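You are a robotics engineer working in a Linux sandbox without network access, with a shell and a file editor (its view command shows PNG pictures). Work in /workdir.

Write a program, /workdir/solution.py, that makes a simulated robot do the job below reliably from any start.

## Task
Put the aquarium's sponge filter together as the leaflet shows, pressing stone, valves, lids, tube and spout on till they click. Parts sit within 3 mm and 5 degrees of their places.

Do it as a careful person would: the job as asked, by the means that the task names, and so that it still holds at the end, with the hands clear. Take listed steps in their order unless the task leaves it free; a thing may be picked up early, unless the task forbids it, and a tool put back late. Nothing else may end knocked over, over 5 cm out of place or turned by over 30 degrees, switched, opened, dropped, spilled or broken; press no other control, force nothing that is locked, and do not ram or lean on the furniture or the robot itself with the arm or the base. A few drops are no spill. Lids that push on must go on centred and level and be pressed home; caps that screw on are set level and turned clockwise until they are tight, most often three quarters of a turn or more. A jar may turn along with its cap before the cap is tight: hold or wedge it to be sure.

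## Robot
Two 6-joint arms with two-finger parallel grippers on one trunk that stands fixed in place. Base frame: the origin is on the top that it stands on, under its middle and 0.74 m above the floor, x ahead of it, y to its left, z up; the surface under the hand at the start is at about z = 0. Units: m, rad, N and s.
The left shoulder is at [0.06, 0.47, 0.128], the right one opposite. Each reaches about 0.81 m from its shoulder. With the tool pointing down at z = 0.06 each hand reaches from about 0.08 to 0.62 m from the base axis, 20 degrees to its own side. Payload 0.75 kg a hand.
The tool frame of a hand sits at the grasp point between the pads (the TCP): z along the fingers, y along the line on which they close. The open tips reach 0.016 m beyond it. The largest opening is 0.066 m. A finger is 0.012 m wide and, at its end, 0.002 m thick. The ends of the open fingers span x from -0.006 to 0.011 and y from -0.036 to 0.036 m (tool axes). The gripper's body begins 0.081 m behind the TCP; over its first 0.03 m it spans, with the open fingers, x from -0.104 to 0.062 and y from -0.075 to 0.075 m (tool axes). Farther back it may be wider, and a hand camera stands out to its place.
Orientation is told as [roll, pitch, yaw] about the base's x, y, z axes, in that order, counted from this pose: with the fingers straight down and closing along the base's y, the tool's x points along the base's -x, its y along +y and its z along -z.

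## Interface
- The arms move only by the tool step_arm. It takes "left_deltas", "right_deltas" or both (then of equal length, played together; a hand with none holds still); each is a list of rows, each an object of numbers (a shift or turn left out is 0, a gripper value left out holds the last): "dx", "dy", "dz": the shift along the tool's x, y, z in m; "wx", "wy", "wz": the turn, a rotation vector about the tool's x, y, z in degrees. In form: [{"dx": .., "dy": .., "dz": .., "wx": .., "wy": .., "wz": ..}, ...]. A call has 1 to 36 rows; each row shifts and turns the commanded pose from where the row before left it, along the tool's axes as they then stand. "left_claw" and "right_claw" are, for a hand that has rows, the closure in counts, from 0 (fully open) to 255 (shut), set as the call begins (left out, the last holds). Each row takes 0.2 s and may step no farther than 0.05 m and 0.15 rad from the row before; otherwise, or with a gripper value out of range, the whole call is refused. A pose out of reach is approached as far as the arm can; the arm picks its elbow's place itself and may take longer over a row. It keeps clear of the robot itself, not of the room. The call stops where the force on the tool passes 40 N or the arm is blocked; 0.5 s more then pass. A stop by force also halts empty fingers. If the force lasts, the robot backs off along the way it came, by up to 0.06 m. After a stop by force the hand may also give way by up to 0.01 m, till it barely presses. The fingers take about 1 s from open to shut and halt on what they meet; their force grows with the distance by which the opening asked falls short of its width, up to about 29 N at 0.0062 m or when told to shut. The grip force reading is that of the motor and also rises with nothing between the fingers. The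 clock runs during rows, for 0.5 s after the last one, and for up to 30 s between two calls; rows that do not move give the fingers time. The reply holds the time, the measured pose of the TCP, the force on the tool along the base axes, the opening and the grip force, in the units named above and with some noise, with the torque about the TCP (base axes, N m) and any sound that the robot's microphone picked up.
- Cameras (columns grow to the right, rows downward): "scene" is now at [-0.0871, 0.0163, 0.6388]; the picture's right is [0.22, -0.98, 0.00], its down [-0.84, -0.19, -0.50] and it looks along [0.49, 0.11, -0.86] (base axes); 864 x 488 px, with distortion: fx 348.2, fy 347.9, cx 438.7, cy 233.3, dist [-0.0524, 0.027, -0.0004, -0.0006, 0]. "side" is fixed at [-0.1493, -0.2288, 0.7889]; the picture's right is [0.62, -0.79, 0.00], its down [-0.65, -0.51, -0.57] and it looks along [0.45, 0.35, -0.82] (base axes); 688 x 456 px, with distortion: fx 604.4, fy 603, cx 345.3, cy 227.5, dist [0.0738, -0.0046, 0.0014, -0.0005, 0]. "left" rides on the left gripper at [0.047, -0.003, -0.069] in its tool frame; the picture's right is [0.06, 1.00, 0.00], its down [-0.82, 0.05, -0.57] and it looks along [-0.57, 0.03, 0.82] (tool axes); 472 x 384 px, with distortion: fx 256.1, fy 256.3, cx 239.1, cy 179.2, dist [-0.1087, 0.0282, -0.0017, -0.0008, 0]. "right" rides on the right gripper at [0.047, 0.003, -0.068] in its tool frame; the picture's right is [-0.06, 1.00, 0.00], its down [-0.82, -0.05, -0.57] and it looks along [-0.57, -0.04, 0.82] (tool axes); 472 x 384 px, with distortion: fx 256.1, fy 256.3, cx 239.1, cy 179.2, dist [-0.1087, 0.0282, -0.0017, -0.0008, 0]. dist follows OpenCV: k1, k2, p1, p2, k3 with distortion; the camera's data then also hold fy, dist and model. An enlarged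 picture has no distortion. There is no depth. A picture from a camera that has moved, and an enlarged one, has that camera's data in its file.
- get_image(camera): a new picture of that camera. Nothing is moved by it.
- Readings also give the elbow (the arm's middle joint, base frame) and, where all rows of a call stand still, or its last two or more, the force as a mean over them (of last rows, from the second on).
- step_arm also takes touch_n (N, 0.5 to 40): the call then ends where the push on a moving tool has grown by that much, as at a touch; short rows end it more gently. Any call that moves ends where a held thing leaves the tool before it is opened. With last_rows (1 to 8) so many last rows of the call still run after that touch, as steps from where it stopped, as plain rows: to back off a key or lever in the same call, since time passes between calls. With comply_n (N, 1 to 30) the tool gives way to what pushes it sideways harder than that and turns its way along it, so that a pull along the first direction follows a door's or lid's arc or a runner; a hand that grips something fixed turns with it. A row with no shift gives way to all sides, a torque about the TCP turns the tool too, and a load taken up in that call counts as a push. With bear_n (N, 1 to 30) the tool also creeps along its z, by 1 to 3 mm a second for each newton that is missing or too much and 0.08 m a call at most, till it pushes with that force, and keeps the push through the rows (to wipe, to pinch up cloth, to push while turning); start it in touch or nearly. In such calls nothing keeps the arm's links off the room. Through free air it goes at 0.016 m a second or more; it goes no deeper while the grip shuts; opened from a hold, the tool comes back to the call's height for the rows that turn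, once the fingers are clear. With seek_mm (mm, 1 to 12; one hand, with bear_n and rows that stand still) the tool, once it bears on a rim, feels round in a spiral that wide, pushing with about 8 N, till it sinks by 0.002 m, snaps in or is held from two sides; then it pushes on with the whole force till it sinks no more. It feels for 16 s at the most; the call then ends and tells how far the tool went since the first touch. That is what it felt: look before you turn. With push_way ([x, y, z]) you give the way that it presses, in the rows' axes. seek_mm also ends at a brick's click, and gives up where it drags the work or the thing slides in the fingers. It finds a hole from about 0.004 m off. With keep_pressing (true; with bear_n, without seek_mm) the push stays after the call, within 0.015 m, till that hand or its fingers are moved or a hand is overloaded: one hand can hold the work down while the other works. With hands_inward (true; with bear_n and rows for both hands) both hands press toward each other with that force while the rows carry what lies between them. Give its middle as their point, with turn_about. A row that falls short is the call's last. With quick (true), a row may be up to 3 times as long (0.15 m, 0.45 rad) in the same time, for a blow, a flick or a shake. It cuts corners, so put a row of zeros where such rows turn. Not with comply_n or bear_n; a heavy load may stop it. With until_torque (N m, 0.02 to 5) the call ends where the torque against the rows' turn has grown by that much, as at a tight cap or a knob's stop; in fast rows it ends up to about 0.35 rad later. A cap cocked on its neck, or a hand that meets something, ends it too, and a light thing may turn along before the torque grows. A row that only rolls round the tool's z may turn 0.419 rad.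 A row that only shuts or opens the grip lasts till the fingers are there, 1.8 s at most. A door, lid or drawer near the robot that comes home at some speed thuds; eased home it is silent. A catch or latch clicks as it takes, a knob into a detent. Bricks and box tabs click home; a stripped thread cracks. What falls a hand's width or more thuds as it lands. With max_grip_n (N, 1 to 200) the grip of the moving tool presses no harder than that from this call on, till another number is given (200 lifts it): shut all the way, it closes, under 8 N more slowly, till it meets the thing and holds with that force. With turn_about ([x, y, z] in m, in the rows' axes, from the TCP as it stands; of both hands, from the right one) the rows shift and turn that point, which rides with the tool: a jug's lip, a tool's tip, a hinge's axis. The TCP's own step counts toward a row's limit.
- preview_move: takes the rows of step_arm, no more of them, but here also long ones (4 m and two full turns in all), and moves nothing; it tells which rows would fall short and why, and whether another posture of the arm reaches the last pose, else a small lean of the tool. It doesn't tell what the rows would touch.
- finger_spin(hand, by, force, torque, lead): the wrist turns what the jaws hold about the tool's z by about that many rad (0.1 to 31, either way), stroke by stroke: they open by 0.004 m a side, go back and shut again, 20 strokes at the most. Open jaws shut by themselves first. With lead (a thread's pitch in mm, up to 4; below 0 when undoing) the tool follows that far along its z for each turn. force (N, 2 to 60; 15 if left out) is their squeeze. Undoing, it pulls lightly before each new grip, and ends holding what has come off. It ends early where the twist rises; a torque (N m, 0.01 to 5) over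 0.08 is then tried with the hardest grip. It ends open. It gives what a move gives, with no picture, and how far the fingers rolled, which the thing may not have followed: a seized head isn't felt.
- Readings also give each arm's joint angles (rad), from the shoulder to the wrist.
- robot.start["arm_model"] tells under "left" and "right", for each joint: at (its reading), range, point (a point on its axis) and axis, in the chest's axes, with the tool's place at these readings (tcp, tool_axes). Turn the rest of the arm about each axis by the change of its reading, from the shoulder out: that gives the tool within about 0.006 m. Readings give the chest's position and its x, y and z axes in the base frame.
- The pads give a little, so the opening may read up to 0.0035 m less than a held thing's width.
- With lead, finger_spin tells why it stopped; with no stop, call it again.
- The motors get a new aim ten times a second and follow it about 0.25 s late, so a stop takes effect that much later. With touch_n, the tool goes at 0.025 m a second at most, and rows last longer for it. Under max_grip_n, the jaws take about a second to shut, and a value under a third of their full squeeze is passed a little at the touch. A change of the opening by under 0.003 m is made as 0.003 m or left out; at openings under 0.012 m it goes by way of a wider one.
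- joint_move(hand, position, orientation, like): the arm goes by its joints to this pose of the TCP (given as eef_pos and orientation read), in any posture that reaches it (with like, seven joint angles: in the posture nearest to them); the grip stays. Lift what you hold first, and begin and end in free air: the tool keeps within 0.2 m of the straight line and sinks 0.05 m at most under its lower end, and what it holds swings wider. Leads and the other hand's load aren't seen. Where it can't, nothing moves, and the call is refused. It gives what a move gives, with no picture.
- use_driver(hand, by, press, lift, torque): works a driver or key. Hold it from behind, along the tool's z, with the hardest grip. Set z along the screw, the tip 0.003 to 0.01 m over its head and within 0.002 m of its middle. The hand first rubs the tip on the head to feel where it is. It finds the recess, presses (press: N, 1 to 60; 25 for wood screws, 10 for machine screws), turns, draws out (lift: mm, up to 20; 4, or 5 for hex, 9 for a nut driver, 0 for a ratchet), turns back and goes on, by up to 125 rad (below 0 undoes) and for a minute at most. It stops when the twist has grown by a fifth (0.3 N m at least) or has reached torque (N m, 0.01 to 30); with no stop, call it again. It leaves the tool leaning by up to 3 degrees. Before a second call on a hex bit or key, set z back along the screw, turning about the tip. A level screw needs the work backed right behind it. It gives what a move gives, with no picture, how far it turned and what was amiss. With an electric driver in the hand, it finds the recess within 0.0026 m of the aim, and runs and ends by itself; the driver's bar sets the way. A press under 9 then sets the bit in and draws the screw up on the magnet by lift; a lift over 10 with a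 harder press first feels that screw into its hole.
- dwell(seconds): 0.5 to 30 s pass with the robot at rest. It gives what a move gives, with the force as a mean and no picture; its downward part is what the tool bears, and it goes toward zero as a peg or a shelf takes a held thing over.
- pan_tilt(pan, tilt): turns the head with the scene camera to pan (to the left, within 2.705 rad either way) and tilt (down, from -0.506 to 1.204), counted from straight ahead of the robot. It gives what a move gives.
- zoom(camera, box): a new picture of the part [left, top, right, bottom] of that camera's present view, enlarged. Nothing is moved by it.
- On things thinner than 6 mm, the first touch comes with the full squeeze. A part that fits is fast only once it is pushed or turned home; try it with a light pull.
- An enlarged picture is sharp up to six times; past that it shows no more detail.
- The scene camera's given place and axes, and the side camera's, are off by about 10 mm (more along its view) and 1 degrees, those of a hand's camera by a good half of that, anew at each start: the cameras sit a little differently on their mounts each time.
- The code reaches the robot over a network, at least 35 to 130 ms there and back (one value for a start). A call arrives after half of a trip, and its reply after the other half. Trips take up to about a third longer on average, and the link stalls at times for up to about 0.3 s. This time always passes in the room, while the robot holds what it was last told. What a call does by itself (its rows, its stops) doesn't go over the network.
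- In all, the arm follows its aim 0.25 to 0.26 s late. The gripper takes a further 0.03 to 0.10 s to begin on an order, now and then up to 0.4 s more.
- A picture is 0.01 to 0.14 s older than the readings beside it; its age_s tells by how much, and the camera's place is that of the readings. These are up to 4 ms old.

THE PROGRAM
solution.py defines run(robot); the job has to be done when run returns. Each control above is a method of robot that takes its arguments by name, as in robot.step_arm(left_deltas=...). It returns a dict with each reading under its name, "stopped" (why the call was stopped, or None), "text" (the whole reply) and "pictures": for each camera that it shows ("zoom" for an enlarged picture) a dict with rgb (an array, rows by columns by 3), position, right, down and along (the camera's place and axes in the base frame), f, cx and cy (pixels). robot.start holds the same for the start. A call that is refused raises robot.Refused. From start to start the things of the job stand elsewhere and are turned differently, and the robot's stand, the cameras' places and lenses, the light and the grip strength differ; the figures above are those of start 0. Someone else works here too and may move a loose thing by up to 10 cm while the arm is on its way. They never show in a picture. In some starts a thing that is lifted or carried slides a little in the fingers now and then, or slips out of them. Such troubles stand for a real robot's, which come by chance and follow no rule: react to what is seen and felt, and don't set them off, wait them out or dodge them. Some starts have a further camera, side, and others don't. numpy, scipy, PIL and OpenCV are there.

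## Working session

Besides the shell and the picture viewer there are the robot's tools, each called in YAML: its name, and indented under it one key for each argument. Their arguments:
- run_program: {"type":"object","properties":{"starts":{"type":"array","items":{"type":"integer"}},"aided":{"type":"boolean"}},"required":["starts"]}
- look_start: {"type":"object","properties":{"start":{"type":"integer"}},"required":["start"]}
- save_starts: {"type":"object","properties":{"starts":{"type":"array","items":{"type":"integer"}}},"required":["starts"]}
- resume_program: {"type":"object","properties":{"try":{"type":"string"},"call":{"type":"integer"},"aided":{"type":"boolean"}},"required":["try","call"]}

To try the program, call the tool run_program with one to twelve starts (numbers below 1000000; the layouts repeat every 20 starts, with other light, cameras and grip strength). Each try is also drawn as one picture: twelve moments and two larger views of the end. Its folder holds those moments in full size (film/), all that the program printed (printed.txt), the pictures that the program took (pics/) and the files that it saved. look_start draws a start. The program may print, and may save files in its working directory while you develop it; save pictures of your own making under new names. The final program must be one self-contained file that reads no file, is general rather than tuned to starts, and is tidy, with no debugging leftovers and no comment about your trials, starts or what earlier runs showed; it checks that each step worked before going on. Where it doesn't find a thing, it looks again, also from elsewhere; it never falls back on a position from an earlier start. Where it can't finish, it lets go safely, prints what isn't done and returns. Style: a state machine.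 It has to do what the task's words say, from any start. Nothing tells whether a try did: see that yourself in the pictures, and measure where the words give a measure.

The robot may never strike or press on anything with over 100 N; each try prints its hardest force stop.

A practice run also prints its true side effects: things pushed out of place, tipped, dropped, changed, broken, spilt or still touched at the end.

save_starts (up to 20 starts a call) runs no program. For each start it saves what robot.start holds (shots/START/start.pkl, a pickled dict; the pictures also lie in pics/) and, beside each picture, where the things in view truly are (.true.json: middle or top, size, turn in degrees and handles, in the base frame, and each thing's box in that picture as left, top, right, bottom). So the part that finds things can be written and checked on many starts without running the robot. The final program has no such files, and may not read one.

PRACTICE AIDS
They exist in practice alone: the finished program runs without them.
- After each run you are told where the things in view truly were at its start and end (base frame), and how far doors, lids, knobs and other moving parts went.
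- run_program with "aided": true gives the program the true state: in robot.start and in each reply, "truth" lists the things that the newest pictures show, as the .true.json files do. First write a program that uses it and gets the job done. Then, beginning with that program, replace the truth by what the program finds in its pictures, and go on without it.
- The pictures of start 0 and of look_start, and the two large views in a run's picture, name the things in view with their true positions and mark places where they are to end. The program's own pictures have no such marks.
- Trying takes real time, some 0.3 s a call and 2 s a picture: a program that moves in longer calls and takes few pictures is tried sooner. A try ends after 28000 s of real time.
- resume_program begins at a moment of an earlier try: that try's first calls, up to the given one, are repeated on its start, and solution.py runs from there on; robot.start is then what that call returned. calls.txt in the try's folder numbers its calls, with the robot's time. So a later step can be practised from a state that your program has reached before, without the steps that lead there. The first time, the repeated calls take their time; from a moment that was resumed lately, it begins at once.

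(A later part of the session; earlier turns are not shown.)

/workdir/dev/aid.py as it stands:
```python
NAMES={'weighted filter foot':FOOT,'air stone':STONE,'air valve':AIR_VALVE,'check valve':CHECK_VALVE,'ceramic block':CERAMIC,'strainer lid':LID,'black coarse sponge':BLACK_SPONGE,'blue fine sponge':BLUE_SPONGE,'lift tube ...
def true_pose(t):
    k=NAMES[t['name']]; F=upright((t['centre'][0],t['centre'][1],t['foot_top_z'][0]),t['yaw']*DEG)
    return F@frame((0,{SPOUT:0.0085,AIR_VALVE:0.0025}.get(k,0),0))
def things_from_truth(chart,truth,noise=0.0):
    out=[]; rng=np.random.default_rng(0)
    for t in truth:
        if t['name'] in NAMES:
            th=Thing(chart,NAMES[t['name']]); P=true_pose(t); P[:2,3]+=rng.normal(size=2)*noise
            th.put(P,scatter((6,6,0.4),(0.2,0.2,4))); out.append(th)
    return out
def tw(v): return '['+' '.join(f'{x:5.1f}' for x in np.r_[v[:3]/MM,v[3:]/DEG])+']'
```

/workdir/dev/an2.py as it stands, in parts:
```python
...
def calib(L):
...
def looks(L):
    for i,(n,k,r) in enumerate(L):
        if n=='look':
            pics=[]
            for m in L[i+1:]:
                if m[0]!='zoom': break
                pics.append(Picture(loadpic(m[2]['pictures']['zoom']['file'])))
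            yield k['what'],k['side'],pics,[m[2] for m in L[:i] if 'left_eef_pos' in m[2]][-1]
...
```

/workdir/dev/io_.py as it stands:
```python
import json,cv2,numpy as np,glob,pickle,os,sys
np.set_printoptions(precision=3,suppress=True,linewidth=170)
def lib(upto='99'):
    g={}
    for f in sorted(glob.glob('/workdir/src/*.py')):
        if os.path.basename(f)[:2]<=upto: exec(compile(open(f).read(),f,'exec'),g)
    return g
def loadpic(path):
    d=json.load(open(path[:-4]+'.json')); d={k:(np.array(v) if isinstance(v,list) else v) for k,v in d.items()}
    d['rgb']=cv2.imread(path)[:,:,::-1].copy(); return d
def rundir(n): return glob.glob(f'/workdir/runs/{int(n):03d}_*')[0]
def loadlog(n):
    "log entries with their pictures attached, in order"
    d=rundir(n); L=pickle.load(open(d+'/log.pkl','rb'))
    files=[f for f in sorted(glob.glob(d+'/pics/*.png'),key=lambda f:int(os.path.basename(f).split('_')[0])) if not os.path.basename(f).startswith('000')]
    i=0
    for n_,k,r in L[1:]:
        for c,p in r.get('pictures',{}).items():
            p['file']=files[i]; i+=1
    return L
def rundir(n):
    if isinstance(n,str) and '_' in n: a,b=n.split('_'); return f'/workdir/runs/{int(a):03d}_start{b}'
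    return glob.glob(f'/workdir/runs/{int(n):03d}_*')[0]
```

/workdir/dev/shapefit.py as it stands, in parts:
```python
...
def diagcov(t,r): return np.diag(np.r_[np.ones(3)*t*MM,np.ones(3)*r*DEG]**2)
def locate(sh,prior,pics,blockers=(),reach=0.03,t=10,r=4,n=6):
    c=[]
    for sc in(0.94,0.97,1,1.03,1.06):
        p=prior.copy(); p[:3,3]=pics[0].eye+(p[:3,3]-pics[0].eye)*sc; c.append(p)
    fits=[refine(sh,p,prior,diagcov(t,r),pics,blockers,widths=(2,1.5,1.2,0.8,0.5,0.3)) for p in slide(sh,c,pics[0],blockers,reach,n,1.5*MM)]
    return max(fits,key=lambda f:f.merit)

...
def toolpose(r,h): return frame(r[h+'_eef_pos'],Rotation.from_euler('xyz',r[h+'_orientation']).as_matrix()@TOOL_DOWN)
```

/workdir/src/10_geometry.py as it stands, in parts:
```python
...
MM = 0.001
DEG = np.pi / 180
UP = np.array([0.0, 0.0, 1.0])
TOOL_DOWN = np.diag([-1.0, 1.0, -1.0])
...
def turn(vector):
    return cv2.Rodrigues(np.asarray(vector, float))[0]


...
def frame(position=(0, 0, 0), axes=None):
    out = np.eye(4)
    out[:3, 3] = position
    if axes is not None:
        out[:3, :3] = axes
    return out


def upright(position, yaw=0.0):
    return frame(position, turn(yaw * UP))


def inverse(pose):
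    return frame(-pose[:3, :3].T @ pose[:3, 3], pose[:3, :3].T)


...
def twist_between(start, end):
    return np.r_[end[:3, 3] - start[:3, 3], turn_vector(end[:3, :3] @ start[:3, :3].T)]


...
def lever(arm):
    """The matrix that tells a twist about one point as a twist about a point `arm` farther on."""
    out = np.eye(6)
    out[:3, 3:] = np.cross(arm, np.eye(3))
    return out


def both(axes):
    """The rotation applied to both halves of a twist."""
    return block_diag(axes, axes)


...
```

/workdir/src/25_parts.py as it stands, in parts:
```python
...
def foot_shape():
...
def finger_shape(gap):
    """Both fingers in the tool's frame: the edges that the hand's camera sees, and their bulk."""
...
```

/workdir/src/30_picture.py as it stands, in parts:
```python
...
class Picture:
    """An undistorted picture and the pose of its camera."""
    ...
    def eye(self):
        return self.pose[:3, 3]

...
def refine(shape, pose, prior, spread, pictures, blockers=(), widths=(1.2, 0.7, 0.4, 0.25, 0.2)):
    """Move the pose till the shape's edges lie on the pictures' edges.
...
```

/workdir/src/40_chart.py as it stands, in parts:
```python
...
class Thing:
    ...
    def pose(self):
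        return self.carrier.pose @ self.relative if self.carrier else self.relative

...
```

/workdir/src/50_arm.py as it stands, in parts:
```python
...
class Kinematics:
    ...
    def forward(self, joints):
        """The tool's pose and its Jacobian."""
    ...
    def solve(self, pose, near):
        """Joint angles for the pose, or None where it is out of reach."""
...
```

```bash
cd /workdir && cut -c1-230 runs/009_start0/printed.txt | head -125
```

```text
True True
   obs foot           n=736 sup=0.65 sur= 4.8 d=[ 25.4   1.9  -5.0   2.8  -6.7  -2.0] ok=True
===== air stone
  yaws -45.0 -75.0 -0.14019774007222247 -4.88658250171284
   obs air stone      n=121 sup=0.73 sur= 4.7 d=[  2.3   4.1   5.1  -0.9  -0.5  -0.0] ok=True
   obs air stone      n=120 sup=0.76 sur=13.4 d=[ -1.2  -0.7   0.8  -0.3  -0.7  -4.1] ok=True
   obs air stone      n=121 sup=0.75 sur=15.7 d=[ -0.4  -1.3  -0.1  -0.4   0.2   2.1] ok=True
  pick err [  0.3   0.6  -0.2  -0.3  -0.3  -0.4] drift [  0.2  -4.1   1.6  -6.9   0.8   1.9] [  0.9  -0.1  -2.7  -0.0   0.6   0.1]
  gap 0.0129 29.1 []
  gap 0.0129 29.2 []
  gap 0.0129 []
   obs air stone      n= 60 sup=0.79 sur= 1.7 d=[  0.7  -0.5  -0.5  -0.0  -0.7   0.0] ok=True
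  held [ -0.8   0.2   0.4  -0.3  -0.4  -0.0]
   obs foot           n=584 sup=0.66 sur= 4.3 d=[ -0.6  -2.2  -2.4   0.2   0.4  -1.8] ok=True
   obs foot           n=494 sup=0.56 sur=11.5 d=[ -0.6   0.9  -1.0   0.1   0.1  -0.2] ok=True
   obs air stone      n= 60 sup=0.88 sur= 0.3 d=[  0.0   0.1  -0.1   0.2  -0.2   0.0] ok=True
  hover True [  0.3  -0.3  16.9   0.2   0.2 -108.7]
   obs foot           n=437 sup=0.58 sur= 2.6 d=[ -0.2  -0.2  -0.1  -0.1   0.0  -0.1] ok=True
   obs air stone      n= 60 sup=0.85 sur= 0.1 d=[  0.0   0.0  -0.0   0.1  -0.1   0.0] ok=True
  hover True [  0.4  -0.2  13.0  -0.3   0.0 -108.4]
   obs foot           n=485 sup=0.62 sur= 1.2 d=[  0.1   0.1  -0.1   0.0   0.0  -0.1] ok=True
  ready at [ 0.98  0.23 12.89] tilt 0.2 F [-2.1  1.9  2.5] gap 0.0129 [] ([0.221, 0.099, 0.051], [0.036, 0.066], 1, -119.0)
  bear6 at [ 0.67 -0.73 10.56] tilt 0.3 F [0.  0.3 7.6] gap 0.0129 [] ([0.221, 0.098, 0.049], [0.034, 0.064], 1, -119.0)
  bear at [ 4.4  -7.98  6.05] tilt 2.3 F [ 0.9 -3.4 23.2] gap 0.0129 [] ([0.224, 0.092, 0.047], [0.029, 0.065], 24, -118.0)
  rest at [ 4.45 -8.13  5.95] tilt 2.4 F [-1.7 -2.4 23.8] gap 0.0129 [] ([0.224, 0.092, 0.047], [0.029, 0.065], 24, -118.0)
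   obs foot           n=438 sup=0.58 sur= 4.2 d=[ -0.6   0.4   0.3  -0.1   0.1  -0.2] ok=True
   obs air stone      n= 57 sup=0.24 sur= 0.2 d=[ -0.0   0.0   0.0   0.1  -0.2   0.0] ok=True
   obs air stone      n= 83 sup=0.45 sur= 4.0 d=[ -1.7   5.1   1.6  -0.2   0.1  -0.1] ok=True
  seen at [ 2.91 -3.55  7.67] tilt 2.6 F [-1.7 -2.4 23.8] gap 0.0129 [] ([0.224, 0.092, 0.047], [0.029, 0.065], 24, -118.0)
  open at [ 3.19 -0.69  1.14] tilt 2.1 F [ 0.  -2.3 15.4] gap 0.0237 [] ([0.22, 0.1, 0.042], [0.027, 0.057], 0, -114.0)
   obs foot           n=514 sup=0.61 sur= 1.4 d=[  0.2  -0.3   0.4  -0.1  -0.0  -0.1] ok=True
   obs air stone      n=121 sup=0.53 sur=14.1 d=[ -1.2   3.5  -0.8  -0.3  -0.8   0.0] ok=True
  left at [ 1.04 -0.61  6.77] tilt 3.0 F [-1.   1.2 -6.7] gap 0.0237 [] ([0.22, 0.1, 0.042], [0.027, 0.057], 0, -114.0)
  foot {'name': 'weighted filter foot', 'centre': [0.22, 0.1, 0.019], 'size': [0.18, 0.09, 0.038], 'yaw': -10.0, 'tilt': 0, 'foot_top_z': [0.0, 0.038]}
===== air valve
  yaws 0.0 76.09327956475691 -0.11425502665598225 -3.3889937935974856
   obs air valve      n=196 sup=0.73 sur= 3.6 d=[  4.6  -2.1   3.2  -0.0   0.1  -5.0] ok=True
   obs air valve      n=196 sup=0.76 sur= 1.7 d=[ -0.5  -0.2   0.4  -0.2  -0.3  -0.2] ok=True
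   obs air valve      n=181 sup=0.69 sur=11.3 d=[ -0.9  -1.1   0.0  -0.0  -0.4  -0.3] ok=True
  pick err [  0.2  -0.1   0.1  -0.1  -0.3  -0.2] drift [ -0.5  -3.4   1.5  -7.0   0.9  -0.5] [ -0.3   0.7  -2.0  -0.2   0.3   0.4]
  gap 0.0122 28.6 []
  gap 0.0122 28.3 []
  gap 0.0122 []
   obs air valve      n=139 sup=0.55 sur= 5.9 d=[ -0.2  -0.2   0.7   0.8   0.7   3.9] ok=True
   obs air valve      n=141 sup=0.72 sur= 0.5 d=[ -0.4  -0.0   0.8  -0.4   1.0   6.6] ok=True
  held [  0.4  -0.0  -0.8   0.3   0.9  -6.6]
   obs foot           n=461 sup=0.55 sur= 3.2 d=[ -0.5  -2.6  -3.0  -0.4   0.9  -0.4] ok=True
   obs foot           n=261 sup=0.50 sur= 2.9 d=[ -0.0   0.2  -0.2   0.1   0.1  -0.2] ok=True
   obs air valve      n=141 sup=0.74 sur= 0.5 d=[ -0.1  -0.2   0.4  -0.0   0.0  -0.0] ok=True
  hover True [ -0.2   0.4  17.0  -0.2   0.2   0.0]
   obs foot           n=244 sup=0.52 sur= 3.1 d=[ -0.1   0.4  -0.1   0.1   0.0  -0.2] ok=True
   obs air valve      n=142 sup=0.75 sur= 0.2 d=[ -0.0  -0.1   0.2  -0.0   0.1  -0.0] ok=True
  hover True [ -0.1   0.3  12.3   0.0  -0.0  -0.2]
   obs foot           n=249 sup=0.51 sur= 1.6 d=[  0.1   0.1  -0.3   0.1  -0.0  -0.1] ok=True
  ready at [-0.51 -0.95 12.48] tilt 0.1 F [ 4.1 -9.3 -2.2] gap 0.0122 [] ([0.214, 0.065, 0.052], [0.035, 0.069], 0, -10.0)
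  bear6 at [ 0.2  -0.5  11.42] tilt 0.4 F [ 3.8 -8.4 -0.6] gap 0.0122 [] ([0.214, 0.064, 0.05], [0.033, 0.068], 1, -10.0)
  bear at [-0.03 -0.43  2.45] tilt 1.0 F [-2.6  3.6 18.9] gap 0.0122 ['heard: snap'] ([0.214, 0.065, 0.041], [0.024, 0.058], 0, -10.0)
  rest at [-0.03 -0.45  2.46] tilt 1.1 F [-2.   3.5 18.7] gap 0.0122 [] ([0.214, 0.065, 0.041], [0.024, 0.058], 0, -10.0)
   obs foot           n=176 sup=0.53 sur= 5.7 d=[ -0.3   0.2   0.0   0.0   0.1  -0.2] ok=True
   obs air valve      n=142 sup=0.71 sur= 1.3 d=[  0.0  -0.0   0.1   0.3   0.3  -0.3] ok=True
  seen at [-0.14 -1.72  2.  ] tilt 1.0 F [-2.   3.5 18.7] gap 0.0122 [] ([0.214, 0.065, 0.041], [0.024, 0.058], 0, -10.0)
  open at [ 1.32 -2.7  -5.87] tilt 1.5 F [-0.4 -1.2  3.4] gap 0.0233 [] ([0.214, 0.065, 0.041], [0.024, 0.058], 0, -10.0)
   obs foot           n=328 sup=0.57 sur= 3.7 d=[  0.4  -0.1  -0.5  -0.0  -0.1   0.0] ok=True
   obs air valve      n=190 sup=0.79 sur= 0.8 d=[  0.2   0.1   0.4   0.5   0.6   0.1] ok=True
  left at [-0.01 -1.55  2.4 ] tilt 0.5 F [-0.6 -0.2 -6. ] gap 0.0233 [] ([0.214, 0.065, 0.041], [0.024, 0.058], 0, -10.0)
  foot {'name': 'weighted filter foot', 'centre': [0.22, 0.1, 0.019], 'size': [0.18, 0.09, 0.038], 'yaw': -10.0, 'tilt': 0, 'foot_top_z': [0.0, 0.038]}
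===== check valve
  yaws -90.0 -75.0 -0.18806195830176542 -2.8618437612754657
   obs check valve    n=202 sup=0.86 sur= 3.2 d=[  3.4  -2.5   3.4  -1.0  -0.0  -0.0] ok=True
   obs check valve    n=202 sup=0.88 sur= 5.2 d=[ -0.7  -0.0   0.3  -0.5   0.0  -0.9] ok=True
   obs check valve    n=200 sup=0.77 sur=15.9 d=[ -1.1  -1.4  -0.6  -0.2   0.4  -0.1] ok=True
  pick err [ -0.4   0.1  -0.6  -0.3  -0.1  -0.3] drift [ -1.3  -3.4   1.6  -6.7   1.1   0.3] [ -0.3   0.7  -2.2   0.4   0.6   0.2]
  gap 0.0122 28.6 []
  gap 0.0122 29.1 []
  gap 0.0122 []
   obs check valve    n=126 sup=0.76 sur= 2.5 d=[  0.1  -0.5  -0.5  -0.8  -1.0   0.1] ok=True
  held [ -0.4   0.1   0.4  -0.8  -0.7  -0.1]
   obs foot           n=524 sup=0.66 sur= 3.5 d=[  1.9   0.7  -3.4   0.3  -0.2   0.2] ok=True
   obs foot           n=517 sup=0.63 sur= 2.0 d=[ -0.1   0.1  -0.4   0.0   0.1  -0.2] ok=True
   obs check valve    n=126 sup=0.78 sur= 0.5 d=[  0.1   0.0  -0.1   0.1  -0.4   0.0] ok=True
  hover True [ -0.0  -0.4  16.3  -0.4   0.4 -62.1]
   obs foot           n=491 sup=0.60 sur= 1.8 d=[ -0.0   0.1  -0.0  -0.0   0.0  -0.1] ok=True
   obs check valve    n=127 sup=0.78 sur= 0.2 d=[  0.0   0.0  -0.0   0.0  -0.2   0.0] ok=True
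  hover True [ -0.2  -0.1  11.1  -0.2   0.2 -62.3]
   obs foot           n=495 sup=0.60 sur= 1.5 d=[ -0.0  -0.1  -0.0  -0.0   0.0  -0.1] ok=True
  ready at [ 0.39 -0.25 11.  ] tilt 0.1 F [-0.4 -0.1  0.9] gap 0.0122 [] ([0.215, 0.066, 0.077], [0.058, 0.096], 0, -73.0)
  bear6 at [ 0.75 -1.77 10.67] tilt 0.5 F [ 0.6 -3.5  8.8] gap 0.0122 [] ([0.216, 0.065, 0.077], [0.058, 0.095], 0, -73.0)
  bear at [ 3.39 -6.61  5.54] tilt 2.4 F [-0.8 -0.3 19.7] gap 0.0126 [] ([0.219, 0.055, 0.072], [0.053, 0.091], 33, -72.0)
  rest at [ 3.41 -6.71  5.44] tilt 2.4 F [ 0.  -0.3 20.5] gap 0.0122 [] ([0.219, 0.055, 0.072], [0.053, 0.091], 34, -72.0)
   obs foot           n=481 sup=0.62 sur= 1.7 d=[ -0.2   0.3   0.1   0.0   0.1  -0.1] ok=True
   obs check valve    n=121 sup=0.34 sur= 2.0 d=[  0.1  -0.1  -0.1   0.2   0.5  -0.0] ok=True
   obs check valve    n=103 sup=0.42 sur= 3.6 d=[ -0.8   1.6  -6.6  -3.2  -1.3   0.7] ok=True
  seen at [ 3.03 -5.42 -1.11] tilt 5.9 F [ 0.  -0.3 20.5] gap 0.0122 [] ([0.219, 0.055, 0.072], [0.053, 0.091], 34, -72.0)
  open at [  0.23  -1.37 -16.53] tilt 4.3 F [ 0.9 -1.4  3.1] gap 0.0233 [] ([0.267, 0.037, 0.007], [0.0, 0.013], 90, -118.0)
   obs foot           n=485 sup=0.61 sur= 1.6 d=[  0.6  -0.0  -0.1   0.0  -0.1   0.1] ok=True
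   obs check valve    n=183 sup=0.16 sur= 2.5 d=[ -0.3  -1.3   0.7   0.5  -0.1   0.0] ok=False
  left at [ 3.03 -5.42 -1.11] tilt 5.9 F [-0.7  0.9 -6.1] gap 0.0233 [] ([0.267, 0.037, 0.007], [0.0, 0.013], 90, -118.0)
  foot {'name': 'weighted filter foot', 'centre': [0.22, 0.1, 0.019], 'size': [0.18, 0.09, 0.038], 'yaw': -10.0, 'tilt': 0, 'foot_top_z': [0.0, 0.038]}
===== ceramic block
  yaws -45.0 -45.0 -0.010558421985199806 -7.810235172161882
   obs ceramic block  n=195 sup=0.72 sur= 1.2 d=[ -1.2  -5.1   1.4  -0.2   0.3  -0.0] ok=True
   obs ceramic block  n=194 sup=0.80 sur= 1.2 d=[  0.1  -0.4   0.1  -0.0   0.0  -0.3] ok=True
   obs ceramic block  n=193 sup=0.81 sur= 2.1 d=[ -0.3  -0.2   0.0  -0.0  -0.1   0.3] ok=True
  pick err [  0.4  -0.1   0.3  -0.1  -0.0  -0.3] drift [ -1.8  -3.1   1.9  -6.7   1.1   0.3] [ -0.5  -0.3  -0.1   0.2   0.1   0.1]
  gap 0.0377 28.7 []
  gap 0.0377 28.8 []
  gap 0.0377 []
   obs ceramic block  n=177 sup=0.88 sur= 0.2 d=[  0.0  -0.1   0.3  -0.1   0.1  -0.0] ok=True
  held [ -0.1  -0.0  -0.3   0.2  -0.0   0.0]
   obs foot           n=348 sup=0.65 sur= 3.4 d=[ -1.0  -2.8  -1.8   0.3  -0.3  -0.2] ok=True
   obs foot           n=325 sup=0.63 sur= 4.4 d=[ -0.5  -0.4  -0.1   0.1  -0.0  -0.2] ok=True
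   obs ceramic block  n=177 sup=0.84 sur= 0.5 d=[ -0.1   0.1   0.3   0.0   0.1  -0.0] ok=True
  hover True [ -0.1  -0.4  34.4  -0.2   0.0  34.4]
   obs foot           n=312 sup=0.64 sur= 3.8 d=[  0.1  -0.5  -0.2   0.0  -0.0  -0.0] ok=True
   obs ceramic block  n=177 sup=0.85 sur= 0.2 d=[ -0.1   0.1   0.2   0.0   0.0  -0.0] ok=True
  hover False [  0.4   0.5  28.3   0.2  -0.4  34.4]
   obs foot           n=319 sup=0.62 sur= 1.1 d=[ -0.2  -0.1   0.1   0.0   0.0  -0.1] ok=True
  ready at [ 0.29  0.71 28.27] tilt 0.2 F [ 0.1 -1.6 -3.1] gap 0.0377 [] ([0.167, 0.108, 0.056], [0.038, 0.075], 1, 21.0)
  bear6 at [ 1.84 -3.23 28.24] tilt 0.9 F [ 0.4 -4.9  1.5] gap 0.0377 [] ([0.168, 0.105, 0.056], [0.038, 0.075], 1, 21.0)
  rest at [ 1.91 -3.11 28.14] tilt 0.9 F [ 1.2 -4.4  0.7] gap 0.0377 [] ([0.168, 0.105, 0.056], [0.038, 0.075], 1, 21.0)
   obs foot           n=322 sup=0.63 sur= 0.7 d=[ -0.1   0.0   0.1   0.0   0.0  -0.1] ok=True
   obs ceramic block  n=177 sup=0.84 sur= 0.1 d=[ -0.0   0.0   0.1   0.0   0.0  -0.0] ok=True
  seen at [ 2.09 -2.9  28.29] tilt 0.9 F [ 1.2 -4.4  0.7] gap 0.0377 [] ([0.168, 0.105, 0.056], [0.038, 0.075], 1, 21.0)
  open at [ 1.58 -2.19 28.44] tilt 0.8 F [0.2 1.7 0.1] gap 0.0488 [] ([0.164, 0.112, 0.048], [0.02, 0.076], 27, 17.0)
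   obs foot           n=413 sup=0.61 sur= 2.3 d=[  0.4   0.0   0.3  -0.0  -0.1   0.1] ok=True
```

View /workdir/runs/009_start0/film.png

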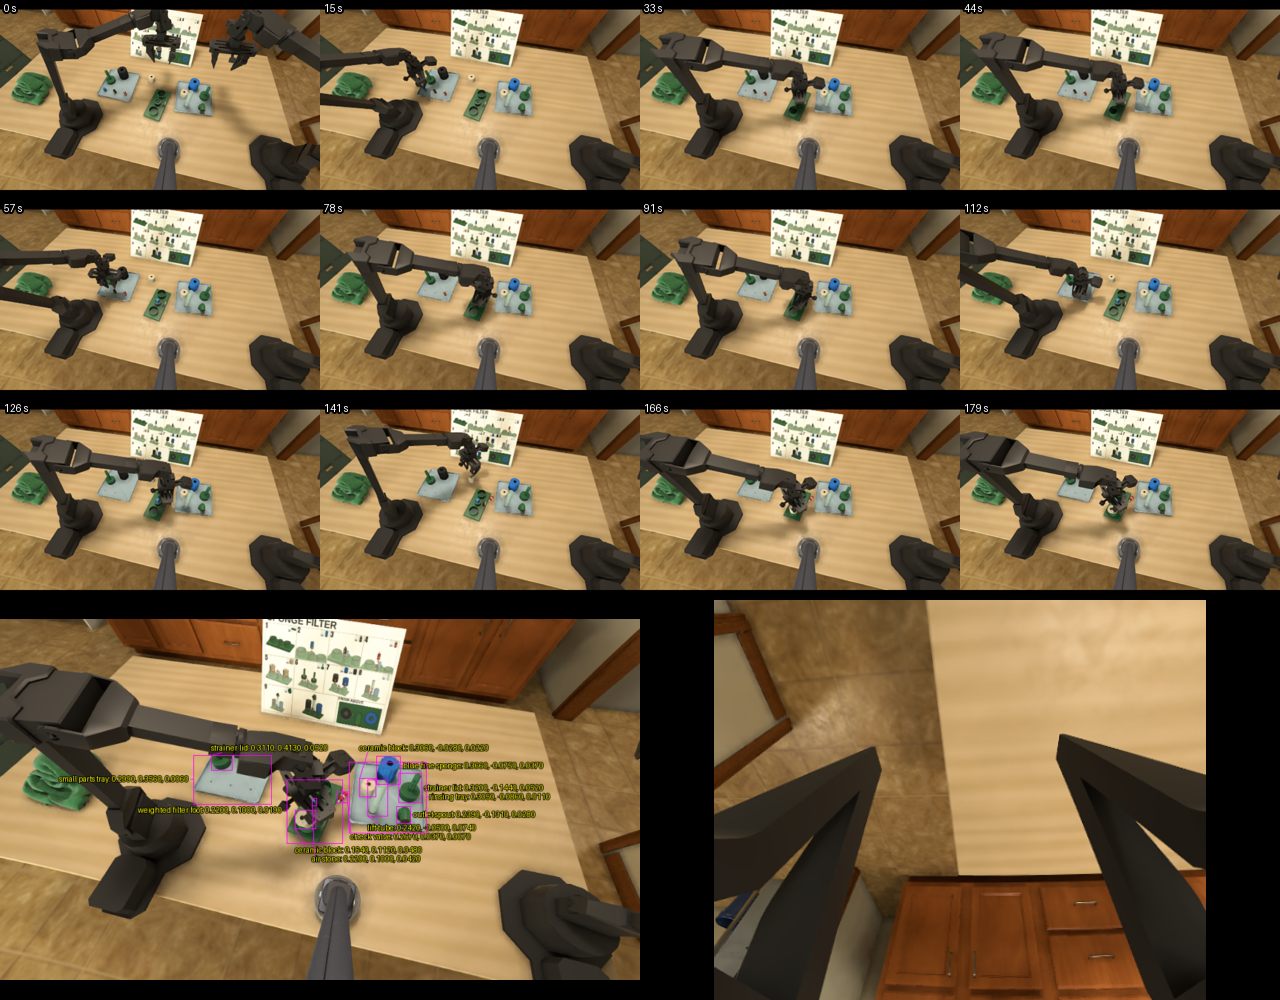

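```bash
cd /workdir && cat > dev/stiff.py <<'E'
from io_ import *
globals().update(lib('69'))
class R: pass
def series(run,side='left'):
    L=pickle.load(open(rundir(run)+'/log.pkl','rb')); st=L[0][2]; K=Kinematics(st,side)
    def rd(r):
        P=frame(r[side+'_eef_pos'],Rotation.from_euler('xyz',r[side+'_orientation']).as_matrix()@TOOL_DOWN)
        q=K.solve(P,np.array(r[side+'_joint angles'])[K.JOINTS]); J=K.forward(q)[1]
        return P,q,J.T@np.r_[r[side+'_ft_force'],r[side+'_wrist_torque']]
    C,q,t=rd(st); qc=q.copy(); out=[]; seg=0
    for n,k,r in L[1:]:
        if n!='step_arm' or side+'_deltas' not in k: continue
        P,q,t=rd(r)
        if 'bear_n' in k or r['stopped']: C=P.copy(); seg+=1; qc=q.copy()
        else:
            for row in k[side+'_deltas']:
                C=C@frame([row.get(a,0) for a in('dx','dy','dz')],turn(np.array([row.get(a,0) for a in('wx','wy','wz')])*DEG))
        qc=K.solve(C,q)
        if qc is not None: out.append((seg,q,qc-q,t,k[side+'_deltas'][-2:]==[{},{}],np.r_[r[side+'_ft_force'],r[side+'_wrist_torque']]))
    return out
if __name__=='__main__':
  for run in ('9_0','7_0','6_0','6_3'):
    S=series(run); D=[]
    for a,b in zip(S,S[1:]):
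        if a[0]==b[0] and np.abs(a[1]-b[1]).max()<0.15: D.append((b[2]-a[2],b[3]-a[3]))
    x=np.array([d[0] for d in D]); y=np.array([d[1] for d in D])
    k=(x*y).sum(0)/(x*x).sum(0)
    print(run,len(D),'K',k,'res',(y-x*k).std(0),'in mrad',(y-x*k).std(0)/k*1e3,'x',x.std(0)*1e3)
    print('   tau range',np.percentile([s[3] for s in S],5,axis=0),np.percentile([s[3] for s in S],95,axis=0))
  S=series('9_0')
  for s in S[:42]: print(s[0],s[2]*1e3,s[3],s[4])
E
cd dev && python3 stiff.py
```

```text
9_0 95 K [ -49.15  -143.202 -171.573    3.988  -35.427  -10.576] res [0.331 1.19  1.387 0.227 0.891 0.089] in mrad [ -6.725  -8.31   -8.082  56.995 -25.146  -8.38 ] x [3.494 9.622 7.76  3.558 5.037 5.473]
   tau range [-0.495 -6.843 -3.372 -0.394 -1.78  -0.132] [0.577 2.081 1.935 0.224 1.118 0.144]
7_0 79 K [ 13.439 -30.413  62.322   8.493 -94.8     3.609] res [0.336 0.375 0.729 0.169 0.341 0.033] in mrad [ 24.988 -12.324  11.698  19.949  -3.593   9.082] x [0.696 0.68  1.045 0.562 1.48  0.918]
   tau range [-0.441 -0.116 -2.952 -0.195 -1.946 -0.011] [0.464 1.115 2.84  0.324 1.639 0.142]
6_0 132 K [ -44.139  -45.901 -250.502   -8.972 -163.903   -6.642] res [0.307 0.732 1.457 0.226 0.964 0.078] in mrad [ -6.956 -15.937  -5.816 -25.213  -5.883 -11.785] x [3.176 7.299 4.994 2.381 3.688 3.859]
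   tau range [-0.398 -1.27  -3.041 -0.373 -2.037 -0.144] [0.412 1.722 2.267 0.333 1.246 0.135]
6_3 132 K [ -38.668  -51.982 -240.316  -13.948 -134.846  -10.854] res [0.273 0.743 1.362 0.212 1.079 0.089] in mrad [ -7.072 -14.301  -5.67  -15.168  -7.999  -8.221] x [3.418 7.567 5.552 2.879 2.946 3.509]
   tau range [-0.394 -1.296 -2.834 -0.327 -2.004 -0.14 ] [0.385 1.862 2.182 0.29  0.822 0.131]
0 [-2.293  3.934  9.14   7.319 -2.159 -7.316] [-0.324 -1.392 -1.671 -0.022 -0.37   0.139] True
0 [-2.938  3.907  7.479  8.498 -2.363 -5.146] [ 0.067 -0.506  0.178  0.075  0.288  0.091] False
0 [  9.984   5.601   2.196 -15.572  10.224  29.73 ] [ 0.228 -0.817 -1.707  0.103 -0.293 -0.035] True
0 [ 10.941   7.01    4.184 -19.422   6.467  18.775] [ 0.226 -0.614 -1.052  0.361 -0.04   0.144] False
0 [ 16.846  -2.75    1.193 -18.404  10.497  12.605] [-0.174 -0.344 -2.343 -0.14  -1.393  0.127] False
0 [  4.142   5.324 -10.848 -10.831  11.305   6.774] [-0.427  0.702  2.573 -0.128  1.078 -0.036] False
0 [ -6.931  -1.956 -13.902  -6.958   8.852  -0.157] [0.298 0.97  1.455 0.309 0.127 0.008] False
0 [  0.577   8.749 -13.64  -13.532   9.725   8.375] [-0.236  0.745  2.828  0.041  1.174  0.025] False
0 [  3.88   10.356  -1.868 -14.647   8.026  14.362] [ 0.108 -0.738 -1.59  -0.11  -0.334 -0.067] False
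0 [  7.801  10.073  -2.328 -15.151  10.485  22.721] [-0.209 -0.537 -1.235 -0.456 -0.28  -0.121] False
0 [  5.799   1.144  -0.517 -15.462   6.669  14.168] [-0.293 -0.096  0.709 -0.305  0.47  -0.096] True
0 [  5.799   1.144  -0.517 -15.462   6.669  14.168] [-0.456 -0.05   0.726 -0.468  0.483 -0.128] True
0 [  5.339   1.454 -17.886 -16.896  10.086  10.072] [-0.216  0.977  1.431 -0.037 -0.026  0.064] False
0 [  1.215  10.6    -9.804   6.719  -1.171 -13.106] [-0.612  0.749  3.261  0.121  1.909  0.122] True
0 [-3.405 10.543  7.813  7.353 -3.834 -9.953] [ 0.221 -1.536 -1.251  0.039 -0.082  0.118] False
0 [-3.057  9.603  6.217  7.909  0.445  6.205] [ 0.004 -1.379 -1.297 -0.261 -0.185 -0.142] False
0 [-5.505  5.12  10.34  12.838 -5.372 -5.508] [ 0.573 -1.643 -1.557 -0.013 -0.254 -0.164] False
0 [ -5.688 -10.38    4.119  10.769   1.683 -10.798] [ 0.598 -0.389 -3.338  0.066 -2.024  0.079] False
0 [ -3.749 -12.326   2.33    8.019   3.021  -7.581] [ 0.344  0.442 -2.711  0.219 -1.995  0.151] False
0 [ -3.838 -12.679  -4.48   11.895  -0.274  -5.794] [-0.071  1.681  1.212 -0.027 -0.013  0.025] False
0 [ -3.247 -14.369  -3.5     7.276  -4.636   0.856] [ 0.294  1.787  0.406  0.183 -0.431  0.078] False
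0 [ -2.806 -11.852  -3.208   5.068  -3.775  -0.883] [ 0.011  1.558  0.378  0.035 -0.404 -0.065] False
0 [-2.675  6.549 -2.803  6.875 -2.118 -8.97 ] [ 0.275 -0.532  0.959  0.102  0.791  0.024] False
0 [ -2.738   9.342  -2.533  10.959   3.515 -11.092] [ 0.008 -0.975 -1.01  -0.182 -0.168 -0.032] False
0 [ -1.899   9.978  -2.192  10.949   4.201 -13.109] [ 0.5   -0.776  0.266  0.129  0.584 -0.029] False
1 [0. 0. 0. 0. 0. 0.] [-0.22  -2.978 -1.783 -0.073  0.231  0.154] True
2 [0. 0. 0. 0. 0. 0.] [ 0.022 -9.479 -6.95  -0.068 -0.292  0.153] True
2 [ 0.038  0.699 -1.502 -0.107  2.785 -0.203] [ 0.828 -9.616 -6.507  0.346  0.024  0.187] True
2 [  4.468 -10.02   -8.623   4.226  10.195   1.343] [ 0.329 -6.452 -4.683  0.117 -0.338  0.049] True
2 [  3.342 -43.521 -38.056   4.406  13.166  -2.074] [0.147 2.731 2.149 0.159 0.157 0.043] False
2 [  4.876 -40.223 -39.019  -0.49   14.651   1.457] [ 0.56   1.815  0.826  0.324 -0.282  0.084] False
2 [  2.649 -14.599 -14.525  17.804  -0.175  -4.821] [ 0.188 -0.753 -1.073 -0.004  0.038 -0.104] True
2 [  2.696 -13.956 -16.586  15.938   7.647  -3.469] [ 0.24  -0.877 -1.447  0.037 -0.198 -0.064] False
2 [ 14.742 -21.825  -9.412  14.921  11.73   -1.581] [-0.32  -1.011 -1.51  -0.404 -0.141 -0.047] False
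2 [ 13.253 -40.341  -7.938  19.267   6.98   -5.425] [-0.204  0.16  -1.22  -0.267 -0.917 -0.055] False
2 [ 11.543 -36.723 -11.266  23.177  12.197  -9.83 ] [ 0.25  -0.049 -2.042  0.097 -1.204  0.087] False
2 [ 11.332 -36.005 -11.981  23.174  12.167 -10.037] [-0.119 -0.508 -1.886 -0.261 -0.981 -0.055] True
2 [ 11.41  -35.541 -12.44   23.174  12.173  -9.959] [-0.309 -0.506 -1.743 -0.398 -0.848 -0.078] True
2 [  9.033 -29.369 -30.119  19.618  12.904 -10.039] [ 0.084  1.112  1.335  0.101 -0.038  0.021] False
2 [ 12.803 -18.801 -26.851  -4.859  11.625   9.067] [-0.466 -1.957 -1.89  -0.44  -0.362 -0.135] True
2 [  0.847 -24.801 -23.327   6.159  11.465  -4.526] [ 0.359 -1.423 -1.285  0.076 -0.208  0.079] False
2 [  2.05  -39.957 -27.293   4.936  16.73   -1.542] [ 0.705 -0.336 -3.413  0.113 -2.193  0.1  ] False
```

```bash
cd /workdir && cat dev/an1.py dev/an2.py dev/e5.py; ls /tmp/*.pkl
```

```text
from io_ import *
globals().update(lib('59'))
np.set_printoptions(precision=1)
class RB: pass
L=loadlog('5_0'); rb=RB(); rb.start=L[0][2]; h='left'
a=Arm(rb,h); C=a.reading.copy(); qc=a.joints.copy(); out=[]
for n,k,r in L:
    if h+'_deltas' in k:
        for w in k[h+'_deltas']:
            C=C@frame([w.get(x,0) for x in('dx','dy','dz')],turn(np.array([w.get(x,0) for x in('wx','wy','wz')])*DEG))
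        q0=a.joints; a.note(r); qn=a.kinematics.solve(C,a.joints)
        out.append((len(k[h+'_deltas']),(qn-qc)*1e3,(a.joints-q0)*1e3,(qn-a.joints)*1e3)); qc=qn
for o in out[2:5]+out[38:66]: print(o[0],*[' '.join('%6.1f'%x for x in np.clip(v,-999,999))+' |' for v in o[1:]])
from shapefit import *
globals().update(lib('59'))
np.set_printoptions(precision=1)
def calib(L):
    out={}
    for i,(n,k,r) in enumerate(L):
        if n=='fingers':
            h=k['side']; nom=inverse(toolpose(L[0][2],h))@Picture({**L[0][2]['pictures'][h],'rgb':np.zeros((2,2,3),np.uint8)}).pose
            pic=Picture(loadpic(L[i+1][2]['pictures']['zoom']['file'])); pic.pose=nom
            sh=finger_shape(0.0659); sh.hulls=[]
            c=[frame(pic.eye*(1-sc)) for sc in(0.86,0.93,1,1.07,1.14)]
            f=max([refine(sh,p,np.eye(4),diagcov(5,0.5),[pic],widths=(2,1.5,1,0.7,0.5,0.3,0.2)) for p in slide(sh,c,pic,(),0.018,5)],key=lambda f:f.merit)
            out[h]=(nom,inverse(f.pose)@nom,f.support)
    return out
def looks(L):
    for i,(n,k,r) in enumerate(L):
        if n=='look':
            pics=[]
            for m in L[i+1:]:
                if m[0]!='zoom': break
                pics.append(Picture(loadpic(m[2]['pictures']['zoom']['file'])))
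            yield k['what'],k['side'],pics,[m[2] for m in L[:i] if 'left_eef_pos' in m[2]][-1]
if __name__=='__main__':
  for run in('5_0','5_3','5_8'):
    L=loadlog(run); C=calib(L); print(run,{h:(twist_between(c[0],c[1])*1000,round(c[2],2)) for h,c in C.items()})
    t=[t for t in L[0][2]['truth'] if 'foot' in t['name']][0]; F=upright((*t['centre'][:2],0),t['yaw']*DEG)
    K=Kinematics(L[0][2],'left'); sh=foot_shape()
    for what,h,pics,r in looks(L):
        if what!='foot': continue
        nom,cam,_=C[h]; read=pics[0].pose@inverse(nom)
        for p in pics: p.pose=read@cam
        bl=[(finger_shape(0.0659),read,1*MM)]
        f=locate(sh,F,pics,bl,0.04); f=refine(sh,f.pose,F,diagcov(15,5),pics,bl,widths=(0.5,0.3,0.2,0.2))
        true=F@inverse(f.pose)@read; d=twist_between(read,true)
        q=K.solve(read,np.array(r[h+'_joint angles'])[K.JOINTS]); qt=K.solve(true,q)
        print('%.2f'%f.support,read[:3,3]*1000,'err',d[:3]*1000,d[3:]/DEG,'dq',(qt-q)*1000,'q6 %.2f'%q[5])
def ori(yaw,pitch=0): return turn(yaw*DEG*UP)@turn([0,-pitch*DEG,0])@TOOL_DOWN
def jfor(a,T):
    k=a.kinematics; d=T[:3,3]-k.pivots[0]; h=np.arctan2(d[1],d[0]); sg=k.axes[0][2]
    q=np.array([h*sg,0,1.5,0,1.5,0]); P=k.forward(q)[0]
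    q[5]=wrap(yaw_of(T@frame(axes=TOOL_DOWN))-yaw_of(P@frame(axes=TOOL_DOWN)))*np.sign(k.axes[5][2])
    q=k.solve(T,q)
    if q is None: return None
    q[5]=wrap(q[5]); return q if k.allows(q) else None
def main(robot):
    T={}
    for t in robot.start['truth']: T.setdefault(t['name'],[]).append(np.array(t['centre']))
    L=Arm(robot,'left'); R=Arm(robot,'right')
    cam={a.side:inverse(a.reading)@Picture(robot.start['pictures'][a.side]).pose for a in(L,R)}
    R.go(jfor(R,frame((0.3,-0.45,0.25),ori(0))))
    def zoom(a,X,rad):
        C=a.reading@cam[a.side]; l=carry(inverse(C),X); u,v=239+250*l[0]/l[2],179+250*l[1]/l[2]
        h=min(190,max(rad*256/l[2],32)); w=h*472/384; u=np.clip(u,w,472-w); v=np.clip(v,h,384-h)
        robot.zoom(camera=a.side,box=[int(u-w),int(v-h),int(u+w),int(v+h)])
    for a in(L,R):
        robot.mark('fingers',side=a.side); robot.zoom(camera=a.side,box=[89,50,383,290])
    def look(a,X,yaw,pitch,d,rads,name,safe=0.17):
        Rm=ori(yaw,pitch); pos=X-Rm@(np.array([-0.2,0,0.98])*d)
        q=jfor(a,frame(pos,Rm))
        if q is None: print('no reach',name,yaw,pitch); return
        if safe:
            up=a.reading.copy(); up[2,3]=max(up[2,3],safe); a.go(jfor(a,up))
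            a.go(jfor(a,frame((pos[0],pos[1],max(pos[2],safe)),Rm)))
        a.go(q); print(name,'arrive',twist_between(a.reading,frame(pos,Rm))*1000)
        for i in range(3):
            a.settle(q,tries=1,tolerance=1e-4); print('    ',twist_between(a.reading,frame(pos,Rm))*1000,(q-a.joints)*1000)
        robot.mark('look',what=name,side=a.side)
        for r in rads: zoom(a,X,r)
    F=T['weighted filter foot'][0]
    for yaw,pitch,d in((0,0,0.16),(-90,0,0.16),(-170,0,0.16),(60,0,0.16),(-60,0,0.22),(-60,15,0.13),(-60,0,0.13)):
        look(L,F,yaw,pitch,d,[0.1],'foot')
    for off in((3,0,0),(6,0,0),(3,0,0),(0,0,0),(0,3,0),(0,6,0),(0,3,0),(0,0,0),(0,0,3),(0,0,0)):
        look(L,F+np.array(off)*MM,-60,0,0.13,[0.1],'foot',0)
    for n in('check valve','air valve','air stone'):
        look(L,T[n][0],0,0,0.12,[0.035],n); look(L,T[n][0],-70,20,0.14,[0.035],n)
    look(L,T['air valve'][0],90,20,0.14,[0.035],'air valve')
    for n,i,r in(('strainer lid',0,0.075),('black coarse sponge',0,0.06),('ceramic block',0,0.045)):
        look(L,T[n][i],0,0,0.14,[r],n); look(L,T[n][i],-50,25,0.14,[r],n)
    L.go(jfor(L,frame((0.3,0.5,0.25),ori(0))))
    for n,r,d in(('outlet spout',0.05,0.17),('lift tube',0.1,0.13),('blue fine sponge',0.06,0.16)):
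        look(R,T[n][0],0,0,d,[r],n,0.2); look(R,T[n][0],80,25,d,[r],n,0.2)
    R.go(jfor(R,frame((0.3,-0.45,0.25),ori(0))))ls: cannot access '/tmp/*.pkl': No such file or directory
```

```bash
cd /workdir && cat > dev/drift2.py <<'E'
from shapefit import *
globals().update(lib('69')); exec(open('/workdir/dev/aid.py').read())
import an2
np.set_printoptions(precision=1)
def data5(run):
    L=loadlog(run); C=an2.calib(L)
    t=[t for t in L[0][2]['truth'] if 'foot' in t['name']][0]; F=upright((*t['centre'][:2],0),t['yaw']*DEG)
    K=Kinematics(L[0][2],'left'); sh=foot_shape(); out=[]
    for what,h,pics,r in an2.looks(L):
        if what!='foot': continue
        nom,cam,_=C[h]; read=pics[0].pose@inverse(nom)
        for p in pics: p.pose=read@cam
        bl=[(finger_shape(0.0659),read,1*MM)]
        f=locate(sh,F,pics,bl,0.04); f=refine(sh,f.pose,F,diagcov(15,5),pics,bl,widths=(0.5,0.3,0.2,0.2))
        true=F@inverse(f.pose)@read
        q=K.solve(read,np.array(r[h+'_joint angles'])[K.JOINTS]); out.append((q,read,twist_between(read,true),f.support))
    return K,out
def data9(run):
    L=loadlog(run); K=Kinematics(L[0][2],'left'); out=[]
    t=[t for t in L[0][2]['truth'] if 'foot' in t['name']][0]; F=upright((*t['centre'][:2],0),t['yaw']*DEG)
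    nom=inverse(toolpose(L[0][2],'left'))@Picture({**L[0][2]['pictures']['left'],'rgb':np.zeros((2,2,3),np.uint8)}).pose
    for n,k,r in L:
        if n=='step_arm': last=r
        if n=='zoom': z=r['pictures']['zoom']
        if n=='obs' and k['kind']=='foot' and abs(last['left_ft_force'][2])<12:
            read=Picture({**z,'rgb':np.zeros((2,2,3),np.uint8)}).pose@inverse(nom)
            true=F@inverse(k['pose'])@k['tool']
            q=K.solve(read,np.array(last['left_joint angles'])[K.JOINTS]); out.append((q,read,twist_between(read,true),1))
    return K,out
if not os.path.exists('/tmp/d2.pkl'): pickle.dump([data5(r)[1] for r in('5_0','5_3','5_8')]+[data9('9_0')[1]],open('/tmp/d2.pkl','wb'))
D=pickle.load(open('/tmp/d2.pkl','rb')); K=Kinematics(loadlog('5_0')[0][2],'left')
def design(q,read,m):
    J=K.forward(q)[1]; o=read[:3,3]-K.pivots[0]; W=both(turn(np.arctan2(o[1],o[0])*UP)); B=[]
    if 'w' in m: B.append(W*np.r_[[6*MM]*3,[4*DEG]*3])
    if 'j' in m: B.append(J*3*DEG)
    if 't' in m: B.append(both(read[:3,:3])*np.r_[[2*MM]*3,[0.5*DEG]*3])
    if 'b' in m: B.append(lever(read[:3,3]-K.pivots[0])*np.r_[[10*MM]*3,[1*DEG]*3])
    return np.hstack(B)
S=np.r_[[0.4*MM]*3,[0.2*DEG]*3]
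for m in('w','wt','j','jt','jb','jtb','wj','wjt','wjtb'):
    txt=''
    for d in D:
        A=np.vstack([design(q,r,m)/S[:,None] for q,r,e,s in d]); y=np.concatenate([e/S for q,r,e,s in d])
        x=np.linalg.solve(A.T@A+np.eye(A.shape[1]),A.T@y); res=(y-A@x).reshape(-1,6)*S
        txt+=f' | {np.sqrt((res[:,:3]**2).sum(1).mean())/MM:.2f}mm {np.sqrt((res[:,3:]**2).sum(1).mean())/DEG:.2f}d'
        if m=='jtb': print('    j',x[:6]*3,'t',x[6:9]*2,x[9:12]*.5,'b',x[12:15]*10,x[15:])
    print(m,txt)
for q,r,e,s in D[3]: print(r[:3,3]*1000,q,tw(e))
E
cd dev && python3 drift2.py
```

```text
w  | 1.24mm 0.52d | 0.71mm 0.24d | 0.74mm 0.41d | 2.29mm 1.84d
wt  | 1.15mm 0.50d | 0.62mm 0.14d | 0.72mm 0.31d | 2.26mm 1.78d
j  | 0.81mm 0.36d | 0.64mm 0.24d | 0.59mm 0.22d | 2.23mm 1.76d
jt  | 0.74mm 0.30d | 0.52mm 0.13d | 0.57mm 0.18d | 2.05mm 1.68d
jb  | 0.66mm 0.27d | 0.44mm 0.21d | 0.50mm 0.18d | 1.69mm 1.69d
    j [-0.4 -0.9 -0.1  6.3  1.3  0.6] t [ 0.2 -1.3  2.7] [ 0.2 -0.2 -0. ] b [13.3  8.8  2.1] [-0.2  0.6  0. ]
    j [-0.3  1.  -0.4  0.8 -1.8 -0.6] t [ 0.5 -0.  -0.1] [ 0.3 -0.2  0. ] b [-5.4  1.1 -0.3] [-0.5 -0.4  0. ]
    j [-0.4 -1.3  1.1  2.3  1.   5. ] t [ 0.1 -0.4  1.9] [ 0.1 -0.2 -0.1] b [8.9 2.8 2. ] [0.2 0.4 0. ]
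    j [-0.6  4.9 -3.5  7.3  4.  -0.2] t [-0.5 -0.3  2.1] [0.6 0.2 0. ] b [ 12.4  13.4 -10.3] [-5.1 -1.6  0.1]
jtb  | 0.51mm 0.17d | 0.35mm 0.11d | 0.44mm 0.12d | 1.61mm 1.61d
wj  | 0.64mm 0.22d | 0.56mm 0.24d | 0.42mm 0.16d | 1.81mm 1.62d
wjt  | 0.50mm 0.15d | 0.42mm 0.12d | 0.37mm 0.11d | 1.76mm 1.56d
wjtb  | 0.41mm 0.15d | 0.33mm 0.11d | 0.29mm 0.11d | 1.67mm 1.54d
[219.8  99.1 168.7] [ 1.2  0.2  1.6 -0.   1.4  0.6] [ -7.6   9.5  11.9  -5.6  13.3   3.0]
[228.1  95.1  90.2] [ 1.2  0.3  1.7 -0.2  1.2 -0.1] [ -5.2   9.3   5.6  -2.5   5.9   4.9]
[226.3  88.9  69.5] [ 1.2  0.3  1.7 -0.1  1.1 -0.1] [ -3.8   6.3   5.1  -2.4   6.1   1.6]
[225.7  91.2  60.4] [ 1.2  0.3  1.7 -0.1  1.1 -0. ] [ -4.3   7.3   4.1  -2.4   6.2   4.7]
[226.1  91.7  61.9] [ 1.2  0.3  1.7 -0.1  1.1 -0.1] [ -4.8   6.9   4.2  -2.4   6.1   4.0]
[226.   94.7  60.6] [ 1.2  0.3  1.7 -0.1  1.1 -0.1] [ -4.8   7.0   3.3  -2.2   6.1   3.9]
[219.6  64.5  81.3] [ 1.3  0.4  1.6 -0.2  1.2  2.6] [ -4.5   9.8   6.7  -1.3   5.0   4.0]
[218.3  60.4  58.2] [ 1.3  0.4  1.6 -0.1  1.2  2.6] [ -3.4   8.1   4.4  -1.9   5.6   3.8]
[219.9  59.9  56.6] [ 1.3  0.4  1.6 -0.1  1.1  2.6] [ -3.2   7.7   4.5  -2.0   5.7   4.0]
[217.7  61.7  54.9] [ 1.3  0.4  1.6 -0.1  1.1  2.6] [ -3.4   7.9   4.8  -2.0   5.7   4.0]
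[217.8  61.9  59.2] [ 1.3  0.4  1.6 -0.1  1.2  2.6] [ -3.7   8.0   5.2  -1.9   5.9   3.9]
[218.9  58.3 102.7] [ 1.2  0.3  1.5 -0.1  1.3 -0. ] [ -6.0   6.7   7.9  -2.0   6.7   3.2]
[219.3  57.   84.9] [ 1.2  0.4  1.6 -0.1  1.2 -0. ] [ -4.6   6.7   5.0  -1.8   6.4   3.4]
[222.1  58.2  79.5] [ 1.2  0.4  1.6 -0.1  1.2 -0. ] [ -4.6   6.6   4.6  -1.8   6.4   3.7]
[220.1  58.2  77.3] [ 1.2  0.4  1.6 -0.1  1.2 -0. ] [ -4.6   6.9   4.6  -1.8   6.4   3.6]
[221.5  57.1  88.4] [ 1.2  0.4  1.5 -0.1  1.2 -0. ] [ -5.4   6.6   4.6  -1.8   6.5   3.2]
[178.6 103.8 106.4] [ 1.3  0.1  1.8 -0.1  1.2  0.6] [ -4.0  10.8   5.8  -2.0   6.9   4.3]
[174.3  99.4  84.1] [ 1.3  0.2  1.8 -0.1  1.1  0.6] [ -3.8   8.9   4.3  -1.8   6.7   4.0]
[171.4  98.5  82. ] [ 1.3  0.2  1.8 -0.1  1.1  0.6] [ -4.6   8.7   4.4  -1.6   6.7   4.2]
[173.2  99.3  78.8] [ 1.3  0.2  1.8 -0.1  1.1  0.6] [ -3.8   8.6   4.0  -1.6   6.7   3.9]
[174.1  96.1  79. ] [ 1.3  0.2  1.8 -0.1  1.1  0.6] [ -3.8   8.5   4.1  -1.7   6.6   3.9]
[173.6  99.7  89.4] [ 1.3  0.2  1.8 -0.1  1.2  0.6] [ -4.5   8.6   3.8  -1.6   6.9   3.6]
```

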